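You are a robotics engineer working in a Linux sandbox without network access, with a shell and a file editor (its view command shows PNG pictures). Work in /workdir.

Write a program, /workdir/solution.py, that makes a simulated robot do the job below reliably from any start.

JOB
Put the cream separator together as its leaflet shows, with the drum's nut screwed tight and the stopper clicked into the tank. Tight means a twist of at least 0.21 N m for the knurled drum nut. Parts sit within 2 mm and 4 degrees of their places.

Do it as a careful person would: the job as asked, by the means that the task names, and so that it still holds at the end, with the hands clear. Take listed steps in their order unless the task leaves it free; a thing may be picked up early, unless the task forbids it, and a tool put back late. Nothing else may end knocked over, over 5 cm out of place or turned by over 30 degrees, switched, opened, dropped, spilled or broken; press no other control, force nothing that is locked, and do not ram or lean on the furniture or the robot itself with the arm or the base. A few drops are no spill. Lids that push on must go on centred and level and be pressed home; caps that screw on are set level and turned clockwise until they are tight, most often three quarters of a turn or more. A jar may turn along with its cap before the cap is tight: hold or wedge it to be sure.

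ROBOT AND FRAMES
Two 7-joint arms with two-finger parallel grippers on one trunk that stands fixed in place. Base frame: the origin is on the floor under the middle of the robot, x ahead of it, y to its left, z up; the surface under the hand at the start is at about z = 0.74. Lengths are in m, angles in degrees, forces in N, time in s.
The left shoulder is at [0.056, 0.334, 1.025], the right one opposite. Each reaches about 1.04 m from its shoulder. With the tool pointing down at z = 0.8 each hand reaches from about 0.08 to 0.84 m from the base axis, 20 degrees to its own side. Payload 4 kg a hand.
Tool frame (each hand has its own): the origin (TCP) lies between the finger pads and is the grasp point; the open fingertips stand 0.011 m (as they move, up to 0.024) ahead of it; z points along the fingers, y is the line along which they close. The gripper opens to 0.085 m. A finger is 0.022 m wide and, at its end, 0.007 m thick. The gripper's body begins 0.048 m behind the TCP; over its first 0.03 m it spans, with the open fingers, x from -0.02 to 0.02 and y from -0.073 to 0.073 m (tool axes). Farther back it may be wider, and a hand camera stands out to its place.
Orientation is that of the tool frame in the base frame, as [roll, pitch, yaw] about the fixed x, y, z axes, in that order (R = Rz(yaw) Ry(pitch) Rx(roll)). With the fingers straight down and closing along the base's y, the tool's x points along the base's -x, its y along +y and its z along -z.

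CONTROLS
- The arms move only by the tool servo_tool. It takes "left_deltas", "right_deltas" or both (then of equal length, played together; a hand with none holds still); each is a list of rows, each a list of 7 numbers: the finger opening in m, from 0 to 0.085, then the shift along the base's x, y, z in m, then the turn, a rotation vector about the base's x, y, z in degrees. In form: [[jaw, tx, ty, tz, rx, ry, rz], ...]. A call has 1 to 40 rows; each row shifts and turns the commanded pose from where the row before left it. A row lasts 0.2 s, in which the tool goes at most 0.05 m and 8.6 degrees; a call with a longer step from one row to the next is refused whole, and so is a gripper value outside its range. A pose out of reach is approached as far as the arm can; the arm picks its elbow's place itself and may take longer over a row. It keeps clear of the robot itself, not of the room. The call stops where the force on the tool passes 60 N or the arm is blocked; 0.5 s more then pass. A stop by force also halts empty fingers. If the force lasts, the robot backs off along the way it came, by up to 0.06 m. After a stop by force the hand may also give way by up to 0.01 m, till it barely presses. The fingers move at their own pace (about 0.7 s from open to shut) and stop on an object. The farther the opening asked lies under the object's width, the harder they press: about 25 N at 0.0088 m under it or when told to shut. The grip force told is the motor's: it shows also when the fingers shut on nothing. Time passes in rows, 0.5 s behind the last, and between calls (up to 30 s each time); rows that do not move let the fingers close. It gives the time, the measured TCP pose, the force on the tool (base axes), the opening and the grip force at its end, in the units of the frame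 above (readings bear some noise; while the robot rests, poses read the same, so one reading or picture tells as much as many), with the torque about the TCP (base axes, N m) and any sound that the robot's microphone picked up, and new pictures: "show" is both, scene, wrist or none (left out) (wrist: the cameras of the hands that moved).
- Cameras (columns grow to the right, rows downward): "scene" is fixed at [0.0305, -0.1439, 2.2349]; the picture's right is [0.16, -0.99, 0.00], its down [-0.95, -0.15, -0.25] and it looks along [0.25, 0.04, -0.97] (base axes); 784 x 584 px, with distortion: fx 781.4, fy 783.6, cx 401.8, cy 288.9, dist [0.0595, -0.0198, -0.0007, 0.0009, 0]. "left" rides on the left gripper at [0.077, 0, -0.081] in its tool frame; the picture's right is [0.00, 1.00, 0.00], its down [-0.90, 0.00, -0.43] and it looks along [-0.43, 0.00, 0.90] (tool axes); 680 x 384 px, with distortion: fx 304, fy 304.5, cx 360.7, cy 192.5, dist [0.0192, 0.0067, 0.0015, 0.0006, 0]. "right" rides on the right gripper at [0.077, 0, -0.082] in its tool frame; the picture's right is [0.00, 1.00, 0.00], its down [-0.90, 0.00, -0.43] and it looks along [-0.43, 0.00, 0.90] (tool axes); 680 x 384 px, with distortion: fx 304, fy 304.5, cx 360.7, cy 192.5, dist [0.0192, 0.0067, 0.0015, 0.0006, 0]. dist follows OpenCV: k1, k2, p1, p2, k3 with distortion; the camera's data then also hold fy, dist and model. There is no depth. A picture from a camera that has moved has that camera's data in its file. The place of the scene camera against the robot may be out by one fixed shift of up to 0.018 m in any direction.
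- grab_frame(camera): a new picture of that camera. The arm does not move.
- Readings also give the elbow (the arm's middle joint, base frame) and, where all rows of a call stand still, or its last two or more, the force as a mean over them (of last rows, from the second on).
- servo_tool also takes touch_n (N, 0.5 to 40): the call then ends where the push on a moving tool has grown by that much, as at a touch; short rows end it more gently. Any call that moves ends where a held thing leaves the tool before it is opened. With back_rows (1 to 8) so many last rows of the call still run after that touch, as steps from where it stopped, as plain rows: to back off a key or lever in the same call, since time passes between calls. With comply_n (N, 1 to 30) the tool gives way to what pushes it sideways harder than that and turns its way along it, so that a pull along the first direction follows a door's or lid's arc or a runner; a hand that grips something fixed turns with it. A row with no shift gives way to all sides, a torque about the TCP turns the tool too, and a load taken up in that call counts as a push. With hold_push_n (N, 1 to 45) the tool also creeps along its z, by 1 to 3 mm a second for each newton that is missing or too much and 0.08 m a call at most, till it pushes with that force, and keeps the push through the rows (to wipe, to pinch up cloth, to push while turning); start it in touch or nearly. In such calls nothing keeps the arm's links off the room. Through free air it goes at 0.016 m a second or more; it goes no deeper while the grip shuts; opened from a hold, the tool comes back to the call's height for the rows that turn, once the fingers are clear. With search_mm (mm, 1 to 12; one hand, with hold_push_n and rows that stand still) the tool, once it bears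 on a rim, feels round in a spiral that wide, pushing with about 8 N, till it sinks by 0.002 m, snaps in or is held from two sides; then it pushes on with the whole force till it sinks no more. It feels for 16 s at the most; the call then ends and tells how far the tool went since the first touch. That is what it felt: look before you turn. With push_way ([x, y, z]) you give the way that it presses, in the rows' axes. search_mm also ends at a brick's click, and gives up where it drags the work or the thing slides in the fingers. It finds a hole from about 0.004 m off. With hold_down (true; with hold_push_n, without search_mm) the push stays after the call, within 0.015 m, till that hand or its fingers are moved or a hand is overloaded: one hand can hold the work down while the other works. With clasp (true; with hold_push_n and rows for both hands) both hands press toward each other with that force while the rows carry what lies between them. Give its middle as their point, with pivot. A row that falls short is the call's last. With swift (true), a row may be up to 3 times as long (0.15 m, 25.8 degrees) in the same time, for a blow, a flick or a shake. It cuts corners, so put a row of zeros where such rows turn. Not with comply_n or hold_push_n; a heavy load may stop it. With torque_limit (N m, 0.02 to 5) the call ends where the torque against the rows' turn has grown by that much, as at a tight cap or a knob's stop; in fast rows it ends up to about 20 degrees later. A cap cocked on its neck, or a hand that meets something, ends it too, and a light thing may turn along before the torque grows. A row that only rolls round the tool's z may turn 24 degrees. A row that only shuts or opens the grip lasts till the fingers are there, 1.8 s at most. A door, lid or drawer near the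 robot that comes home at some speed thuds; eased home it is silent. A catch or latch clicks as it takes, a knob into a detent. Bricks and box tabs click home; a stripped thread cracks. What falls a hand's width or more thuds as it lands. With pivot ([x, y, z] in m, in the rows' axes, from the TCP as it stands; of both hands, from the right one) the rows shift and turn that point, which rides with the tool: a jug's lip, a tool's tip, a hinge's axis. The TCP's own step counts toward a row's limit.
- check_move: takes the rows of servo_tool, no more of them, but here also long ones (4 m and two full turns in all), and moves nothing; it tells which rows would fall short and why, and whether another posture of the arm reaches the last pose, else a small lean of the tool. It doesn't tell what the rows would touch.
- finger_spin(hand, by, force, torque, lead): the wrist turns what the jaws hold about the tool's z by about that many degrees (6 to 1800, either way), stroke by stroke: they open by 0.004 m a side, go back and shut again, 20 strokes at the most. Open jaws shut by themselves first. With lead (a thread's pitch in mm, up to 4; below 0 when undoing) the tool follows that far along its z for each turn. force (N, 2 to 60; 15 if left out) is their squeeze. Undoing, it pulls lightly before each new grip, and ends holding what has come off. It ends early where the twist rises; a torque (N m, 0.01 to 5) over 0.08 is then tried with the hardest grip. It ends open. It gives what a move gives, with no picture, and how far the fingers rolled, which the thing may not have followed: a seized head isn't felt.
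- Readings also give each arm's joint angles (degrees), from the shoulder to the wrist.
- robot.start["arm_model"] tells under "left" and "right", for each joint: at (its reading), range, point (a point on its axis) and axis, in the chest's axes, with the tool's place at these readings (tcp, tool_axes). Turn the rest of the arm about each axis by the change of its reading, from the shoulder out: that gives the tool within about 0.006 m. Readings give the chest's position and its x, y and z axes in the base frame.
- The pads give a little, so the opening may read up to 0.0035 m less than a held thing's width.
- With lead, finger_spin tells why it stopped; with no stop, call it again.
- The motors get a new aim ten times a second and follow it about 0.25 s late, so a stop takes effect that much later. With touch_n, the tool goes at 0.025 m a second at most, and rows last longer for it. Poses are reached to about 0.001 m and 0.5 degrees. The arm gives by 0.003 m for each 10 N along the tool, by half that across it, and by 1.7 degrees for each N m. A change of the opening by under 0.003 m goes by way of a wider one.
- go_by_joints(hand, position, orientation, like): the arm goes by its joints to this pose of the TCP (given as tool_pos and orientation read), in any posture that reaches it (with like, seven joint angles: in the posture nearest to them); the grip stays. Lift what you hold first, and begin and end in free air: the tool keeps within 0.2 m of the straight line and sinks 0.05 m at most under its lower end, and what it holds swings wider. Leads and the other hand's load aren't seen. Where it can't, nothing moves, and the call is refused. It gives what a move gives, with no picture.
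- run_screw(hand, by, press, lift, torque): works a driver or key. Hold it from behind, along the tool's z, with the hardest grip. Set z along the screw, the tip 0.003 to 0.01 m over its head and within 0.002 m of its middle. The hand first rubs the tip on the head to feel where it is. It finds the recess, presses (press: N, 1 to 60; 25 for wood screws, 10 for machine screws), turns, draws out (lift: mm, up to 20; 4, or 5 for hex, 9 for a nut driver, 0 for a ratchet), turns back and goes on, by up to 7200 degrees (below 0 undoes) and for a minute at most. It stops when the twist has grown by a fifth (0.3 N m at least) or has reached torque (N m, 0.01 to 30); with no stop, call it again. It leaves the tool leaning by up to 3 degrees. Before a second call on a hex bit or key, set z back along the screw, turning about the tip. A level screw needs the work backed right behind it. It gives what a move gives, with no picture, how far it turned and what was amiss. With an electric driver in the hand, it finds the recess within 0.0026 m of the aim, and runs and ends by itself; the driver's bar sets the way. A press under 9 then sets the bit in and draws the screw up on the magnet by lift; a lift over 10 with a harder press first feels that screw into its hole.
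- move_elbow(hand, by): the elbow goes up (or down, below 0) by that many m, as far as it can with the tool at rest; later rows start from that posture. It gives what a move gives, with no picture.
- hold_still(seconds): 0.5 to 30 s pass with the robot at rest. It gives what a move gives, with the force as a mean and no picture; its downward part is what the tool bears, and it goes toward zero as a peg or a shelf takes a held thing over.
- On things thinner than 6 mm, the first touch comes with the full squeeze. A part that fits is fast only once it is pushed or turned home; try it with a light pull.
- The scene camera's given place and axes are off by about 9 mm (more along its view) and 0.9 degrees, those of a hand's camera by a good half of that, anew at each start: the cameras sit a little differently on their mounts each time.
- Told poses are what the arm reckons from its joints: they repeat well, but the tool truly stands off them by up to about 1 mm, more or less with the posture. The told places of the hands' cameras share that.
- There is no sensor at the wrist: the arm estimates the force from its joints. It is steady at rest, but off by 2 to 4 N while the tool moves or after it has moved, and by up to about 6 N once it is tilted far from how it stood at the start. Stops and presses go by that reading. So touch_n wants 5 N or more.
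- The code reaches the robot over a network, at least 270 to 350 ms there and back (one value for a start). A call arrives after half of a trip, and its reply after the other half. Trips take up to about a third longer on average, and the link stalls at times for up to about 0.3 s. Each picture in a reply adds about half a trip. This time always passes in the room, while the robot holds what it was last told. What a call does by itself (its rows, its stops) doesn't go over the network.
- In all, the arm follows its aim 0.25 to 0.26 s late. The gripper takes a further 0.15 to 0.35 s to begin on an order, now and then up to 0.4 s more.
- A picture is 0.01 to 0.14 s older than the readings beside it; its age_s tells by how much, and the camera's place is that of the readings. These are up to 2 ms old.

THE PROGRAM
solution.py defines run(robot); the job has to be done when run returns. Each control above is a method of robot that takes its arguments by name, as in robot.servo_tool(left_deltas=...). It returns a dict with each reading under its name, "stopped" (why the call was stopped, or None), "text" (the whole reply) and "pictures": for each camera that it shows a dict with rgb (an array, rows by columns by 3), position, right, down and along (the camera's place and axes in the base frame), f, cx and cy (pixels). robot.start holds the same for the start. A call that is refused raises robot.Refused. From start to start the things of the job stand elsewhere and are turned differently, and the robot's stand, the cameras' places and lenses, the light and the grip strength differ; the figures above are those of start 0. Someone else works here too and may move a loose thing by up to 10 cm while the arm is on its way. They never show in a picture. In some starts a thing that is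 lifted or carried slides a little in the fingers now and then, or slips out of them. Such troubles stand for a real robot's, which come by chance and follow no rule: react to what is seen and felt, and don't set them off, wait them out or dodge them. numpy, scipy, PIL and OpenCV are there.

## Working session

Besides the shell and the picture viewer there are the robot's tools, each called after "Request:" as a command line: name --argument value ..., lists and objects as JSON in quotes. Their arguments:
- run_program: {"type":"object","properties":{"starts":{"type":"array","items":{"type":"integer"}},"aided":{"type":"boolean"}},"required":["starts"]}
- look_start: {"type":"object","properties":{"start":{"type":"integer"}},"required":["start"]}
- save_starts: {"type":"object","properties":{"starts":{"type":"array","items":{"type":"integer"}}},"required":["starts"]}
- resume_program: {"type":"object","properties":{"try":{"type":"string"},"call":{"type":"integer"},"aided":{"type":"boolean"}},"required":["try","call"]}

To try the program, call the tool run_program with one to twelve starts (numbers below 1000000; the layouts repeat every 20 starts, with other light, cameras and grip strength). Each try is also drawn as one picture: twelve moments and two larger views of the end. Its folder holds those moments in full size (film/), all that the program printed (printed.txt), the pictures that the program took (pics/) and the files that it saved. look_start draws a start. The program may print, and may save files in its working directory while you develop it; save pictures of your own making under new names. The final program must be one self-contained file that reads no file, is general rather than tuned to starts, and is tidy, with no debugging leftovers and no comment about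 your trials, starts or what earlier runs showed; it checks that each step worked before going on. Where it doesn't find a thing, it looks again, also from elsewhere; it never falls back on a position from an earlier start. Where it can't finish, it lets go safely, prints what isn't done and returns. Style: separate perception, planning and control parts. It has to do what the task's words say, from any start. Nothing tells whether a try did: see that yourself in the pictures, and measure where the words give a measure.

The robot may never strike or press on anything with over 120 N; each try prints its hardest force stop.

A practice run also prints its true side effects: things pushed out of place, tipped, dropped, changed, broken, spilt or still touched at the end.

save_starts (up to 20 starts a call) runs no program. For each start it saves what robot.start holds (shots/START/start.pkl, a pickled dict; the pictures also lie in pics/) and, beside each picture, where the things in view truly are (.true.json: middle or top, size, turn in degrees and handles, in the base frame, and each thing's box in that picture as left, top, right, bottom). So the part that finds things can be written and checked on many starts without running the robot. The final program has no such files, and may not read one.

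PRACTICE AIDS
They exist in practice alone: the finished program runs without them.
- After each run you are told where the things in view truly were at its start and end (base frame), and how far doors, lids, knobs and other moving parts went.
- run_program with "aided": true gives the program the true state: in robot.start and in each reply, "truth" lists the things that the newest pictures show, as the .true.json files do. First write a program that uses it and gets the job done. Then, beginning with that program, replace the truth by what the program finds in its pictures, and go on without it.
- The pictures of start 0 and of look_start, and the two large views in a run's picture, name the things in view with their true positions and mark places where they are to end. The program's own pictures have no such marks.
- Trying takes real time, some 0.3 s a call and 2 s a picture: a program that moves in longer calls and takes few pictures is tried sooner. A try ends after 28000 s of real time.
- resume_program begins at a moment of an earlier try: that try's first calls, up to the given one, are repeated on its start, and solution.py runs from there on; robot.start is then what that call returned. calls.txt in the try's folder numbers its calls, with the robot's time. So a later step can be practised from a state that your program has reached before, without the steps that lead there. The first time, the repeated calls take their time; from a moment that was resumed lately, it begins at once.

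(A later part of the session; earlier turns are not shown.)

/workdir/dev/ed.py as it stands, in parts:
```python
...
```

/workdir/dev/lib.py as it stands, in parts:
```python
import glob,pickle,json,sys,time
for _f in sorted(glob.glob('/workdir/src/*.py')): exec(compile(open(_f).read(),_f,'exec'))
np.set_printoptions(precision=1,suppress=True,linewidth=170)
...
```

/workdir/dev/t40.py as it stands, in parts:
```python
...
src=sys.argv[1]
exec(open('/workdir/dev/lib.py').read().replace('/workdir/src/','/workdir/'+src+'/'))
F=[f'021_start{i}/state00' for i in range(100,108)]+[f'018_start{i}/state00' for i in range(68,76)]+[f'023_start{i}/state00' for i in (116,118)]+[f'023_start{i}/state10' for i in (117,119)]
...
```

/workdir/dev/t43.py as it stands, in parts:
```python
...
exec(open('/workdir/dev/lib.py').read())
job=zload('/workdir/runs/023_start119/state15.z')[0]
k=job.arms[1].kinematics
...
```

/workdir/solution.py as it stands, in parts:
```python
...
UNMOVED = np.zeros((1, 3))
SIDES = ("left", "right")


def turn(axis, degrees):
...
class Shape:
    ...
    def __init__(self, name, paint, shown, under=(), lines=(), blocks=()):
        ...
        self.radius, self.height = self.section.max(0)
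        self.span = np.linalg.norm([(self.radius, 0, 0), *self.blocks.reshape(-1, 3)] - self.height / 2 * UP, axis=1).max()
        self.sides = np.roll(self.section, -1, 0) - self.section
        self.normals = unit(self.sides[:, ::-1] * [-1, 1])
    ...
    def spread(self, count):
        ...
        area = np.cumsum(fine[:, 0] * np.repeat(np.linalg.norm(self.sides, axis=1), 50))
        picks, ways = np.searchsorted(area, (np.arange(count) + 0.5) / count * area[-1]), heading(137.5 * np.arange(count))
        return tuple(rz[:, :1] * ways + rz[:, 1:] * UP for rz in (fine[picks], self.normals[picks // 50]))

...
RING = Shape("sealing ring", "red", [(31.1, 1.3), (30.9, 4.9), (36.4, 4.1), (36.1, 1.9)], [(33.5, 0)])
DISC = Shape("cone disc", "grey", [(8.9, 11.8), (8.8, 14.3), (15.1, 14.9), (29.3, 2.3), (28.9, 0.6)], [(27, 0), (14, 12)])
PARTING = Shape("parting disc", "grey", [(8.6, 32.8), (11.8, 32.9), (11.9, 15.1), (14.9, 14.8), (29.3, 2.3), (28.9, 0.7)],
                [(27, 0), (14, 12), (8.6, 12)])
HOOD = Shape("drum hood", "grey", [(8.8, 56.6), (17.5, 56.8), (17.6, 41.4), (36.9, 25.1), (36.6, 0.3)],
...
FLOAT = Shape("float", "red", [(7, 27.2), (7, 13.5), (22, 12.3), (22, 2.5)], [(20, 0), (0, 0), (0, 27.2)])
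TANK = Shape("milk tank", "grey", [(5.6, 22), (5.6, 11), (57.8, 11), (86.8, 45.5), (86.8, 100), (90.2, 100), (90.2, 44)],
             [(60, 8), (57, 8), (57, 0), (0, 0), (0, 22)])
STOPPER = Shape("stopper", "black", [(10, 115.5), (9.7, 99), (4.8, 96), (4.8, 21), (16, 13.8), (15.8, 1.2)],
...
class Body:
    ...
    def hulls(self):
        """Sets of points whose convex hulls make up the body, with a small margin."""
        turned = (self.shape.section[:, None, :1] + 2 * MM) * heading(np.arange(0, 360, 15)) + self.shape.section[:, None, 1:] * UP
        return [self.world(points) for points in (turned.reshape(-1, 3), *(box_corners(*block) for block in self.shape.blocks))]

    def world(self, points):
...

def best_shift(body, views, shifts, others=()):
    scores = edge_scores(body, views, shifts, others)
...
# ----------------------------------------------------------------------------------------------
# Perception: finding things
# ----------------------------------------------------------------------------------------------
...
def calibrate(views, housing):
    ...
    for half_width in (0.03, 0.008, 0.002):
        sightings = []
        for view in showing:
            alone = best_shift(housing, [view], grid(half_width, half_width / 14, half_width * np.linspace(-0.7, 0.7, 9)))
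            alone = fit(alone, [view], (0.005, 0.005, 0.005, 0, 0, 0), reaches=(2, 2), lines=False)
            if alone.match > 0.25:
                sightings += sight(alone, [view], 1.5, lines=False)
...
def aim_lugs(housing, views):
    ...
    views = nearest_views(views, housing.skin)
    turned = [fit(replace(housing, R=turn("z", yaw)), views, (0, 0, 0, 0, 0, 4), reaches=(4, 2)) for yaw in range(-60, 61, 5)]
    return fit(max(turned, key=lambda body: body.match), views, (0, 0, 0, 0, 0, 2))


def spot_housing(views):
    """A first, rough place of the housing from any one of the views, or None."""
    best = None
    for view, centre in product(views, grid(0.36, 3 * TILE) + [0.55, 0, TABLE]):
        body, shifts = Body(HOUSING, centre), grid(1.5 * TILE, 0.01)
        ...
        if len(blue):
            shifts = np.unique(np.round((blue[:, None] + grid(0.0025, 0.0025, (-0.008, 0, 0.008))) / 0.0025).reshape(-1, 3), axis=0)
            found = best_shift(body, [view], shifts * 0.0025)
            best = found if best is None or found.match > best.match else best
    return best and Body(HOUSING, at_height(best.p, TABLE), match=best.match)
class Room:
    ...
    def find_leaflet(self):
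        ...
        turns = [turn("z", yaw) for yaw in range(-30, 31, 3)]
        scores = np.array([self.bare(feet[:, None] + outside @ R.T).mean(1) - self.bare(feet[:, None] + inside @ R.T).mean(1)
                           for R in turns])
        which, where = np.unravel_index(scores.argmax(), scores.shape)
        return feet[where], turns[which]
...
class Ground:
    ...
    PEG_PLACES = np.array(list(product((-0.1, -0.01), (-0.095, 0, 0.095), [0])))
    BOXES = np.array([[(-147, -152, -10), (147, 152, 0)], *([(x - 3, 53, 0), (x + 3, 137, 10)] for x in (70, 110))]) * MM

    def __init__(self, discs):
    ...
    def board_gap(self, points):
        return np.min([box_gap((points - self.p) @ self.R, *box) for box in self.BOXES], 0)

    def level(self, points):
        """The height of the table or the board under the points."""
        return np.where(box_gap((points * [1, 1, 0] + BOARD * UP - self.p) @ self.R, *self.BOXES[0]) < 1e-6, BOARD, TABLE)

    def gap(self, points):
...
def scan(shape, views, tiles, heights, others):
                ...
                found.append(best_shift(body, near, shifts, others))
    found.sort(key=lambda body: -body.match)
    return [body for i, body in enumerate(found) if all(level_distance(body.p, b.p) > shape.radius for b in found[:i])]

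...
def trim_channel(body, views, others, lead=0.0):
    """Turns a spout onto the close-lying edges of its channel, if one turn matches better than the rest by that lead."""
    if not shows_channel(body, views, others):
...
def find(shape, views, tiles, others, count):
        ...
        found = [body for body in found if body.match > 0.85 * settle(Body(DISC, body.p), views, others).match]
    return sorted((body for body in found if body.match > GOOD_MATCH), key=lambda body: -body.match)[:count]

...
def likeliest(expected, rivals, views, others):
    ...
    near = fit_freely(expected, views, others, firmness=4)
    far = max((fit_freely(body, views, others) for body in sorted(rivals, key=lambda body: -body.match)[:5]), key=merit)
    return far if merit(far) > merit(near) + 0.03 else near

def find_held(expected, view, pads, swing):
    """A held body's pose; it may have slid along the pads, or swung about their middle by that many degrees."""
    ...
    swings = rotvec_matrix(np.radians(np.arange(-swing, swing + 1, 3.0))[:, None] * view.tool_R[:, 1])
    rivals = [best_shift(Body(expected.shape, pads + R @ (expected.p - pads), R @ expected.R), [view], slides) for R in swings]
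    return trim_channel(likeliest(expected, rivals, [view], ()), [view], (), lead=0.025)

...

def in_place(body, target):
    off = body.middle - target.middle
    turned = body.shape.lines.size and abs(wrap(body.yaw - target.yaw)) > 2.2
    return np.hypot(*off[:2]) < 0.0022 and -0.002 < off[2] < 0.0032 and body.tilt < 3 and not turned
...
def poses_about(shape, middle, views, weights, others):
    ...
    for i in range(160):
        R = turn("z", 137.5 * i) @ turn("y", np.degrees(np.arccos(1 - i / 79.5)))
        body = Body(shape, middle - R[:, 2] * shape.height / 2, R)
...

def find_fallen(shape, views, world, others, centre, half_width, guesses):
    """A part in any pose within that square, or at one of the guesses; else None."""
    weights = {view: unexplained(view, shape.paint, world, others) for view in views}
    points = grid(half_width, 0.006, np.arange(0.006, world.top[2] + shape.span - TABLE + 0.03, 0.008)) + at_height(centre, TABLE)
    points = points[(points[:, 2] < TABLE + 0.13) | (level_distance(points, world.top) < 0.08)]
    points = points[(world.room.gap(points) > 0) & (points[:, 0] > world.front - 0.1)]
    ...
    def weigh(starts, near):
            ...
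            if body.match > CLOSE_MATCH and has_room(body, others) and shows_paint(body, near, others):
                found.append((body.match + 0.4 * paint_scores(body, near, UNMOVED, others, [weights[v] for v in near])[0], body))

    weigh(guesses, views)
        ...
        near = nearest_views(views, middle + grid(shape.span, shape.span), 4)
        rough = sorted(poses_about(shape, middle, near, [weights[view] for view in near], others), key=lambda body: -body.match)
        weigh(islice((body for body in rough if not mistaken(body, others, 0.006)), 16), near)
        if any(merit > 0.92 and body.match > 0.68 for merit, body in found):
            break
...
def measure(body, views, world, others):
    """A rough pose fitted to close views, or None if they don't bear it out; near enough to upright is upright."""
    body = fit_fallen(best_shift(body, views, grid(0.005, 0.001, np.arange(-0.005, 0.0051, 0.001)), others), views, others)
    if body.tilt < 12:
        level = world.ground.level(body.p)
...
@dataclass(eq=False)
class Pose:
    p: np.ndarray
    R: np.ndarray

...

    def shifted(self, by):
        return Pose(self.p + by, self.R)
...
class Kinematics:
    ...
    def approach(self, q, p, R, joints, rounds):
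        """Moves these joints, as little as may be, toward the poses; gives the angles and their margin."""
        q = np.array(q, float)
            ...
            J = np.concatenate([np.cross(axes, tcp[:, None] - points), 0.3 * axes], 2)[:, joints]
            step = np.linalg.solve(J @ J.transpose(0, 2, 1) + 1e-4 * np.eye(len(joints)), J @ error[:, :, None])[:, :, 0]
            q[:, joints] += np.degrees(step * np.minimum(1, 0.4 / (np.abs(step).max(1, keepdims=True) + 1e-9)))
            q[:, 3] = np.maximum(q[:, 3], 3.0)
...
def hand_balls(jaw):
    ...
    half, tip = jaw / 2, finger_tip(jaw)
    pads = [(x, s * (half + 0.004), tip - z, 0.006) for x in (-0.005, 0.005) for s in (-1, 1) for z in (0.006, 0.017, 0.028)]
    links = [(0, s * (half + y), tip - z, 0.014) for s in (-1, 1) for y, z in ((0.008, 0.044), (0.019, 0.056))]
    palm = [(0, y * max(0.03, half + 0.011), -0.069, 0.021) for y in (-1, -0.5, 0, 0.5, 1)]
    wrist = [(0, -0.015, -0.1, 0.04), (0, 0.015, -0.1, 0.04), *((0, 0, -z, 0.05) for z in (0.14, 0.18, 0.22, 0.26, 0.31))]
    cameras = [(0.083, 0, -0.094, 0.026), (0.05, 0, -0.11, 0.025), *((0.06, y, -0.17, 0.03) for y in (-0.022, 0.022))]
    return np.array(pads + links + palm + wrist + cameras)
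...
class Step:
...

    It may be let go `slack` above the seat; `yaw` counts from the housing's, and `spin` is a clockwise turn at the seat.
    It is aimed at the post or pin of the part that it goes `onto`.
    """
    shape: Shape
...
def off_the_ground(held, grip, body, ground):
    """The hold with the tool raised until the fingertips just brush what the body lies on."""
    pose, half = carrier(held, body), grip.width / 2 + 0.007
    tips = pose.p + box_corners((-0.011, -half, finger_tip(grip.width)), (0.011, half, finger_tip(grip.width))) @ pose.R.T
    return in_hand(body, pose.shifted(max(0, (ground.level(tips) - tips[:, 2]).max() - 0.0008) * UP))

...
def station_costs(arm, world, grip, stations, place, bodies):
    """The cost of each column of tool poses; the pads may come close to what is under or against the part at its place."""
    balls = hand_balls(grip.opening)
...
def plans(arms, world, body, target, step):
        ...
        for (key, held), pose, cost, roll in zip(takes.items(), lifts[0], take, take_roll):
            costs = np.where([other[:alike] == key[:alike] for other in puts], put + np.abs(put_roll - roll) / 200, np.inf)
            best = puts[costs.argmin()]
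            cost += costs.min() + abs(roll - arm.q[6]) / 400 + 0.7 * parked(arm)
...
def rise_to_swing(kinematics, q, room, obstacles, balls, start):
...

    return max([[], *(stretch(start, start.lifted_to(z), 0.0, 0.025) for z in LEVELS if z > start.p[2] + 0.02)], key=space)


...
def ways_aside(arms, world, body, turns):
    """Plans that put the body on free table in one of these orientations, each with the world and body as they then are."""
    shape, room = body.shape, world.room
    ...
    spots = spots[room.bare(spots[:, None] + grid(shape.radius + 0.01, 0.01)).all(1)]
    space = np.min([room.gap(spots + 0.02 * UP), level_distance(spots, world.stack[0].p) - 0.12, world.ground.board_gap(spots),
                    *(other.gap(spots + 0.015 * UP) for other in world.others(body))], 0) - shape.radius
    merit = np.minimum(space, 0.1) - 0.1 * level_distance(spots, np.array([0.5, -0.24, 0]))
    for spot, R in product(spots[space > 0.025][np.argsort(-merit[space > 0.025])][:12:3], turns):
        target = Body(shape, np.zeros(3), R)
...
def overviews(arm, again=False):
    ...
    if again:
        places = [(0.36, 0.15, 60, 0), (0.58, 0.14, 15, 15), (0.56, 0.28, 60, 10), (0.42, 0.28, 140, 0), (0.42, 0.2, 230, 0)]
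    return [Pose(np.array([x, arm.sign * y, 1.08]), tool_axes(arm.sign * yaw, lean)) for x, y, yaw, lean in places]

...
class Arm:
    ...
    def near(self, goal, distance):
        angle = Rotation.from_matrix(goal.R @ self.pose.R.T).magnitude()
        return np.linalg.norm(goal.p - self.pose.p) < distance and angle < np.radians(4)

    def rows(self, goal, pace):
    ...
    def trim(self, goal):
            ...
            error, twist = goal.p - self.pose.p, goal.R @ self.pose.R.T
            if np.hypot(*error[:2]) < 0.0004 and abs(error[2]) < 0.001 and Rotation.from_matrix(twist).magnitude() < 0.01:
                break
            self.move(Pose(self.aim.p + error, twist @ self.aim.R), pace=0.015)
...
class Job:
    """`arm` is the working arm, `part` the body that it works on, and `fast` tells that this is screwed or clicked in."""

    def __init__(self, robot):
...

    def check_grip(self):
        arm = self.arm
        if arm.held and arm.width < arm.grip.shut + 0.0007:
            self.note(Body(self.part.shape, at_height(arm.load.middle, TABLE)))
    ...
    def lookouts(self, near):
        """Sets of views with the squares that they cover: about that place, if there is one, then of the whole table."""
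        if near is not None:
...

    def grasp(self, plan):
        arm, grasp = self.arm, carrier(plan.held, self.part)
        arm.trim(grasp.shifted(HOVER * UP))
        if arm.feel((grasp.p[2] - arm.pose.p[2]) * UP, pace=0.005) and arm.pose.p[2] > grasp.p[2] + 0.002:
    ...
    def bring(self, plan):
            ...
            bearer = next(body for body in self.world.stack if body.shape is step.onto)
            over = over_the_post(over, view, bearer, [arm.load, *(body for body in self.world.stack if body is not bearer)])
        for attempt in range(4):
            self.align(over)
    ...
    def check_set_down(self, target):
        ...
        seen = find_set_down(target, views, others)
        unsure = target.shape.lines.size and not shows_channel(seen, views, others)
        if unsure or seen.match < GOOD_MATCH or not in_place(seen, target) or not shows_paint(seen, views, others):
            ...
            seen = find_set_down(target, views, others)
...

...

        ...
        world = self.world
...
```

```bash
cd /workdir; export OMP_NUM_THREADS=1 OPENBLAS_NUM_THREADS=1; cp -r src dev/src_024pre; cat > /tmp/e3.py <<'E'
exec(open('/workdir/dev/ed.py').read())
H,PA,V,FI,FD,S,T,F,K,W,P,VW,A,J=sorted('src/'+f for f in __import__('os').listdir('/workdir/src') if f.endswith('.py'))
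def head(f,title):
    s=open('/workdir/'+f).read().lstrip('\n');bar='# '+'-'*94+'\n'
    open('/workdir/'+f,'w').write('\n\n'+bar+'# '+title+'\n'+bar+'\n'+s)
head(S,'Perception: the room and the standing parts');head(T,'Perception: following a part');head(F,'Perception: parts that have moved or fallen');head(VW,'Planning: where to look from')
sub(FD,'# Perception: finding things','# Perception: the housing and the cameras\' mounts')
sub(PA,'''        self.span = np.linalg.norm([(self.radius, 0, 0), *self.blocks.reshape(-1, 3)] - self.height / 2 * UP, axis=1).max()
''','''        extremes = np.array([(self.radius, 0, 0), *self.blocks.reshape(-1, 3)])
        self.span = np.linalg.norm(extremes - self.height / 2 * UP, axis=1).max()
''')
sub(PA,'''        picks, ways = np.searchsorted(area, (np.arange(count) + 0.5) / count * area[-1]), heading(137.5 * np.arange(count))
''','''        picks = np.searchsorted(area, (np.arange(count) + 0.5) / count * area[-1])
        ways = heading(GOLDEN_ANGLE * np.arange(count))
''')
sub(H,'SIDES = ("left", "right")\n','SIDES = ("left", "right")\nGOLDEN_ANGLE = 137.5\n')
sub(F,'turn("z", 137.5 * i)','turn("z", GOLDEN_ANGLE * i)')
sub(PA,'(28.9, 0.6)], [(27, 0), (14, 12)])','(28.9, 0.6)],\n             [(27, 0), (14, 12)])')
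sub(PA,''' (14.9, 14.8), (29.3, 2.3), (28.9, 0.7)],
                [(27, 0), (14, 12), (8.6, 12)])''',''' (14.9, 14.8), (29.3, 2.3),
                                         (28.9, 0.7)], [(27, 0), (14, 12), (8.6, 12)])''')
sub(PA,'''(90.2, 100), (90.2, 44)],
             [(60, 8),''','''(90.2, 100),
                                   (90.2, 44)], [(60, 8),''')
sub(PA,'''        turned = (self.shape.section[:, None, :1] + 2 * MM) * heading(np.arange(0, 360, 15)) + self.shape.section[:, None, 1:] * UP
        return [self.world(points) for points in (turned.reshape(-1, 3), *(box_corners(*block) for block in self.shape.blocks))]
''','''        turned = [(radius + 2 * MM) * heading(np.arange(0, 360, 15)) + z * UP for radius, z in self.shape.section]
        boxes = [box_corners(*block) for block in self.shape.blocks]
        return [self.world(points) for points in (np.vstack(turned), *boxes)]
''')
sub(FD,'''            alone = best_shift(housing, [view], grid(half_width, half_width / 14, half_width * np.linspace(-0.7, 0.7, 9)))
            alone = fit(alone, [view], (0.005, 0.005, 0.005, 0, 0, 0), reaches=(2, 2), lines=False)
''','''            alone = best_shift(housing, [view], shifts)
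            alone = fit(alone, [view], (0.005, 0.005, 0.005, 0, 0, 0), reaches=(2, 2), lines=False)
''')
sub(FD,'''        sightings = []
        for view in showing:''','''        sightings, shifts = [], grid(half_width, half_width / 14, half_width * np.linspace(-0.7, 0.7, 9))
        for view in showing:''')
sub(FD,'''    turned = [fit(replace(housing, R=turn("z", yaw)), views, (0, 0, 0, 0, 0, 4), reaches=(4, 2)) for yaw in range(-60, 61, 5)]
''','''    turned = [fit(replace(housing, R=turn("z", yaw)), views, (0, 0, 0, 0, 0, 4), reaches=(4, 2))
              for yaw in range(-60, 61, 5)]
''')
sub(FD,'''            shifts = np.unique(np.round((blue[:, None] + grid(0.0025, 0.0025, (-0.008, 0, 0.008))) / 0.0025).reshape(-1, 3), axis=0)
            found = best_shift(body, [view], shifts * 0.0025)
''','''            around = (blue[:, None] + grid(fine, fine, (-0.008, 0, 0.008))).reshape(-1, 3)
            found = best_shift(body, [view], np.unique(np.round(around / fine), axis=0) * fine)
''')
sub(FD,'    best = None\n    for view, centre','    best, fine = None, 0.0025\n    for view, centre')
sub(S,'''        scores = np.array([self.bare(feet[:, None] + outside @ R.T).mean(1) - self.bare(feet[:, None] + inside @ R.T).mean(1)
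                           for R in turns])
''','''        scores = np.array([self.bare(feet[:, None] + outside @ R.T).mean(1)
                           - self.bare(feet[:, None] + inside @ R.T).mean(1) for R in turns])
''')
sub(S,'''    BOXES = np.array([[(-147, -152, -10), (147, 152, 0)], *([(x - 3, 53, 0), (x + 3, 137, 10)] for x in (70, 110))]) * MM
''','''    BOARD_BOX = np.array([(-147, -152, -10), (147, 152, 0)]) * MM
    RAIL_BOXES = np.array([[(x - 3, 53, 0), (x + 3, 137, 10)] for x in (70, 110)]) * MM
''')
sub(S,'for box in self.BOXES], 0)','for box in (self.BOARD_BOX, *self.RAIL_BOXES)], 0)')
sub(S,'''        return np.where(box_gap((points * [1, 1, 0] + BOARD * UP - self.p) @ self.R, *self.BOXES[0]) < 1e-6, BOARD, TABLE)
''','''        on_board = box_gap((points - self.p) * [1, 1, 0] @ self.R, *self.BOARD_BOX) < 1e-6
        return np.where(on_board, BOARD, TABLE)
''')
sub(S,'Turns a spout onto the close-lying edges of its channel, if one turn matches better than the rest by that lead.','Turns a spout onto the edges of its channel, if one turn matches better than the rest by that lead.')
sub(T,'''    rivals = [best_shift(Body(expected.shape, pads + R @ (expected.p - pads), R @ expected.R), [view], slides) for R in swings]
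''','''    swung = [Body(expected.shape, pads + R @ (expected.p - pads), R @ expected.R) for R in swings]
    rivals = [best_shift(body, [view], slides) for body in swung]
''')
sub(F,'''    points = grid(half_width, 0.006, np.arange(0.006, world.top[2] + shape.span - TABLE + 0.03, 0.008)) + at_height(centre, TABLE)
''','''    heights = np.arange(TABLE + 0.006, world.top[2] + shape.span + 0.03, 0.008)
    points = grid(half_width, 0.006, heights) + at_height(centre, 0.0)
''')
sub(F,'''                found.append((body.match + 0.4 * paint_scores(body, near, UNMOVED, others, [weights[v] for v in near])[0], body))
''','''                stray_paint = paint_scores(body, near, UNMOVED, others, [weights[view] for view in near])[0]
                found.append((body.match + 0.4 * stray_paint, body))
''')
sub(F,'''        rough = sorted(poses_about(shape, middle, near, [weights[view] for view in near], others), key=lambda body: -body.match)
        weigh(islice((body for body in rough if not mistaken(body, others, 0.006)), 16), near)
''','''        rough = best_first(poses_about(shape, middle, near, [weights[view] for view in near], others))
        weigh(islice((body for body in rough if not mistaken(body, others, 0.006)), 16), near)
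''')
sub(FI,'def best_shift(','def best_first(bodies):\n    return sorted(bodies, key=lambda body: -body.match)\n\n\ndef best_shift(')
sub(S,'    found.sort(key=lambda body: -body.match)\n','    found = best_first(found)\n')
sub(S,'sorted((body for body in found if body.match > GOOD_MATCH), key=lambda body: -body.match)[:count]','best_first(body for body in found if body.match > GOOD_MATCH)[:count]')
sub(T,'sorted(rivals, key=lambda body: -body.match)[:5]','best_first(rivals)[:5]')
sub(F,'''    body = fit_fallen(best_shift(body, views, grid(0.005, 0.001, np.arange(-0.005, 0.0051, 0.001)), others), views, others)
''','''    shifts = grid(5 * MM, MM, np.arange(-5, 6) * MM)
    body = fit_fallen(best_shift(body, views, shifts, others), views, others)
''')
sub(K,'''            step = np.linalg.solve(J @ J.transpose(0, 2, 1) + 1e-4 * np.eye(len(joints)), J @ error[:, :, None])[:, :, 0]
''','''            damped = J @ J.transpose(0, 2, 1) + 1e-4 * np.eye(len(joints))
            step = np.linalg.solve(damped, J @ error[:, :, None])[:, :, 0]
''')
sub(K,'gives the angles and their margin.','gives the angles, and whether they get there.')
sub(K,'"""Moves these joints, as little as may be, toward the poses;','"""Moves these joints as little as may be toward the poses;')
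sub(W,'''    pads = [(x, s * (half + 0.004), tip - z, 0.006) for x in (-0.005, 0.005) for s in (-1, 1) for z in (0.006, 0.017, 0.028)]
''','''    pads = [(x, s * (half + 0.004), tip - z, 0.006)
            for x, s, z in product((-0.005, 0.005), (-1, 1), (0.006, 0.017, 0.028))]
''')
sub(W,'''    wrist = [(0, -0.015, -0.1, 0.04), (0, 0.015, -0.1, 0.04), *((0, 0, -z, 0.05) for z in (0.14, 0.18, 0.22, 0.26, 0.31))]
''','''    wrist = [(0, y, -0.1, 0.04) for y in (-0.015, 0.015)] + [(0, 0, -z, 0.05) for z in (0.14, 0.18, 0.22, 0.26, 0.31)]
''')
sub(P,'''    It may be let go `slack` above the seat; `yaw` counts from the housing's, and `spin` is a clockwise turn at the seat.
    It is aimed at the post or pin of the part that it goes `onto`.
''','''    It may be let go `slack` above the seat; `yaw` counts from the housing's, and `spin` is a clockwise turn at the
    seat. It is aimed at the post or pin of the part that it goes `onto`.
''')
sub(P,'''    pose, half = carrier(held, body), grip.width / 2 + 0.007
    tips = pose.p + box_corners((-0.011, -half, finger_tip(grip.width)), (0.011, half, finger_tip(grip.width))) @ pose.R.T
''','''    pose, half, tip = carrier(held, body), grip.width / 2 + 0.007, finger_tip(grip.width)
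    tips = pose.p + box_corners((-0.011, -half, tip), (0.011, half, tip)) @ pose.R.T
''')
sub(P,'The cost of each column of tool poses; the pads may come close to what is under or against the part at its place.','The cost of each column of tool poses; the pads may come close to what the part touches at its place.')
sub(P,'''            costs = np.where([other[:alike] == key[:alike] for other in puts], put + np.abs(put_roll - roll) / 200, np.inf)
''','''            same_hold = [other[:alike] == key[:alike] for other in puts]
            costs = np.where(same_hold, put + np.abs(put_roll - roll) / 200, np.inf)
''')
sub(P,'''    return max([[], *(stretch(start, start.lifted_to(z), 0.0, 0.025) for z in LEVELS if z > start.p[2] + 0.02)], key=space)
''','''    rises = [stretch(start, start.lifted_to(z), 0.0, 0.025) for z in LEVELS if z > start.p[2] + 0.02]
    return max([[], *rises], key=space)
''')
sub(P,'Plans that put the body on free table in one of these orientations, each with the world and body as they then are.','Plans that put the body on free table in one of these turns, each with the world and body as they then are.')
sub(P,'''level_distance(spots, world.stack[0].p) - 0.12, world.ground.board_gap(spots),
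                    *(other.gap(spots + 0.015 * UP) for other in world.others(body))], 0) - shape.radius
''','''world.ground.board_gap(spots),
                    level_distance(spots, world.stack[0].p) - 0.12,
                    *(other.gap(spots + 0.015 * UP) for other in world.others(body))], 0) - shape.radius
''')
sub(VW,'''(0.56, 0.28, 60, 10), (0.42, 0.28, 140, 0), (0.42, 0.2, 230, 0)]''','''(0.56, 0.28, 60, 10),
                  (0.42, 0.28, 140, 0), (0.42, 0.2, 230, 0)]''')
sub(A,'''            if np.hypot(*error[:2]) < 0.0004 and abs(error[2]) < 0.001 and Rotation.from_matrix(twist).magnitude() < 0.01:
''','''            if np.hypot(*error[:2]) < 0.4 * MM and abs(error[2]) < MM and self.pose.turn_to(goal) < 0.6:
''')
sub(A,'''        angle = Rotation.from_matrix(goal.R @ self.pose.R.T).magnitude()
        return np.linalg.norm(goal.p - self.pose.p) < distance and angle < np.radians(4)
''','''        return np.linalg.norm(goal.p - self.pose.p) < distance and self.pose.turn_to(goal) < 4
''')
sub(K,'''    def shifted(self, by):''','''    def turn_to(self, other):
        """Degrees from this orientation to the other's."""
        return np.degrees(Rotation.from_matrix(other.R @ self.R.T).magnitude())

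    def shifted(self, by):''')
sub(K,'class Pose:\n','class Pose:\n    """The tool\'s place and axes."""\n')
sub(J,'''    """`arm` is the working arm, `part` the body that it works on, and `fast` tells that this is screwed or clicked in."""
''','''    """Carries the steps out.

    `arm` is the working arm, `part` the body that it works on, and `fast` tells that this is screwed or clicked in.
    """
''')
sub(J,'Sets of views with the squares that they cover: about that place, if there is one, then of the whole table.','Sets of views with the squares that they cover: about that place, if any, then of the whole table.')
sub(J,'''            over = over_the_post(over, view, bearer, [arm.load, *(body for body in self.world.stack if body is not bearer)])
''','''            rest = [body for body in self.world.stack if body is not bearer]
            over = over_the_post(over, view, bearer, [arm.load, *rest])
''')
sub(J,'''    def check_grip(self):
''','''    def check_grip(self):
        """Tells from the fingers' opening whether the part is still held well."""
''')
sub(J,'''    def grasp(self, plan):
''','''    def grasp(self, plan):
        """Lowers the open fingers round the part and shuts them."""
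''')
sub(J,'''    def do_step(self, step):
''','''    def do_step(self, step):
        """Moves the step's part until it is seen in its place."""
''')
sub(J,'''        unsure = target.shape.lines.size and not shows_channel(seen, views, others)
        if unsure or seen.match < GOOD_MATCH or not in_place(seen, target) or not shows_paint(seen, views, others):
            views += self.look_around(target.world(target.shape.height * UP), 0.12, 2)
            seen = find_set_down(target, views, others)
        if seen.match < FAIR_MATCH or not in_place(seen, target) or not shows_paint(seen, views, others):
''','''
        def borne_out(match):
            return seen.match > match and in_place(seen, target) and shows_paint(seen, views, others)

        if not borne_out(GOOD_MATCH) or (target.shape.lines.size and not shows_channel(seen, views, others)):
            views += self.look_around(target.world(target.shape.height * UP), 0.12, 2)
            seen = find_set_down(target, views, others)
        if not borne_out(FAIR_MATCH):
''')
sub(T,'def in_place(body, target):\n','def in_place(body, target):\n    """Whether the body sits at the target, within what the cameras can tell."""\n')
E
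python /tmp/e3.py && dev/final.sh && awk 'length>120{print FNR": "$0}' solution.py; cat > dev/t46.py <<'E'
# smoke test of perception + planning on saved data
import sys
exec(open('/workdir/dev/lib.py').read().replace('/workdir/src/','/workdir/'+sys.argv[1]+'/'))
run='023_start117';job=zload(f'/workdir/runs/{run}/state11.z')[0];w=job.world
for a in job.arms:a.failed_closings=[]
V=[zview(run,n) for n in range(2,10)];cam=Camera(table_hue=V[-1].camera.table_hue)
for v in V: v.camera=cam;v.update()
H=spot_housing(V[:4]);print(H.p*1000,H.match);H=calibrate(V,H);print(H.p*1000,round(H.match,4),aim_lugs(H,V).yaw.round(3))
print(w.ground.level(np.array([[.43,.2,.8],[.43,-.2,.75]])),w.ground.level(np.array([.43,.2,.7])),Room(V).leaflet_p*1000)
r,ns,l=next(logged(run,'find_fallen'));V=[zview(run,n) for n in ns];d=V[0].d;o=[x for x in d['stack']+d['loose'] if x is not d['part']]
b=find_fallen(BLUE,V,w,o,d['part'].p,.22,());print(b.p*1000,round(b.match,4),b.tilt.round(2));b=measure(b,V,w,o);print(b.p*1000,round(b.match,4))
r,ns,l=next(logged(run,'find_held'));v=zview(run,ns[0]);e=carried(v.d['held'],Pose(v.tool_p,v.tool_R));b=find_held(e,v,v.tool_p,21);print(b.p*1000,round(b.match,4))
y=next(x for x in w.loose if x.shape is YELLOW);p=set_aside(job.arms,w,y);print(round(p.cost,4),p.target.p*1000)
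a=job.arms[1];k=a.kinematics;v=zview('023_start119',138);pose=Pose(v.tool_p,v.tool_R);k.swivel=68;q=k.inverse([pose])[0][0];k.swivel=20
w2=zload('/workdir/runs/023_start119/state15.z')[0].world;w2.loose=[x for x in w2.loose if x.shape is not STOPPER]+[Body(STOPPER,np.array([.5,-.28,.74]))]
print([p.p[2].round(3) for p in rise_to_swing(k,q,w2.room,w2.obstacles(),hand_balls(.045),pose)], rise_to_swing(k,a.q,w.room,w.obstacles(),hand_balls(.045),a.aim)[-1:])
E
(python dev/t46.py dev/src_024pre > v/a.txt 2>&1 & python dev/t46.py src > v/b.txt 2>&1; wait); diff v/a.txt v/b.txt; cat v/b.txt
```

```text
2026 solution.py
[487.5 -87.5 740. ] 0.6548366013071896
[481.8 -89.8 740. ] 0.7483 -0.21
[0.7 0.7] 0.7494999999999999 [645. 180. 740.]
[ 443.4 -226.1  769.3] 0.9001 31.11
[ 443.3 -226.1  769.6] 0.9024
[ 316.2 -226.6  800.7] 0.7905
0.8609 [ 340. -300.  740.]
[np.float64(0.916), np.float64(0.941), np.float64(0.965), np.float64(0.989), np.float64(1.014), np.float64(1.038), np.float64(1.05)] [Pose(p=array([ 0.4, -0.1,  1. ]), R=array([[-0. ,  1. , -0. ],
       [ 0.9, -0. , -0.4],
       [-0.4, -0. , -0.9]]))]
```

```bash
cd /workdir && wc -l solution.py && cat dev/final.sh && python -c "import ast;ast.parse(open('solution.py').read())" && ls
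```

```text
2026 solution.py
#!/bin/bash
cd /workdir; python - <<'P'
import glob
open('solution.py','w').write('\n\n\n'.join(open(f).read().strip('\n') for f in sorted(glob.glob('src/*.py')))+'\n')
P
python -m py_compile solution.py && wc -l solution.py
__pycache__
dev
pics
runs
shots
solution.py
src
start0
v
```

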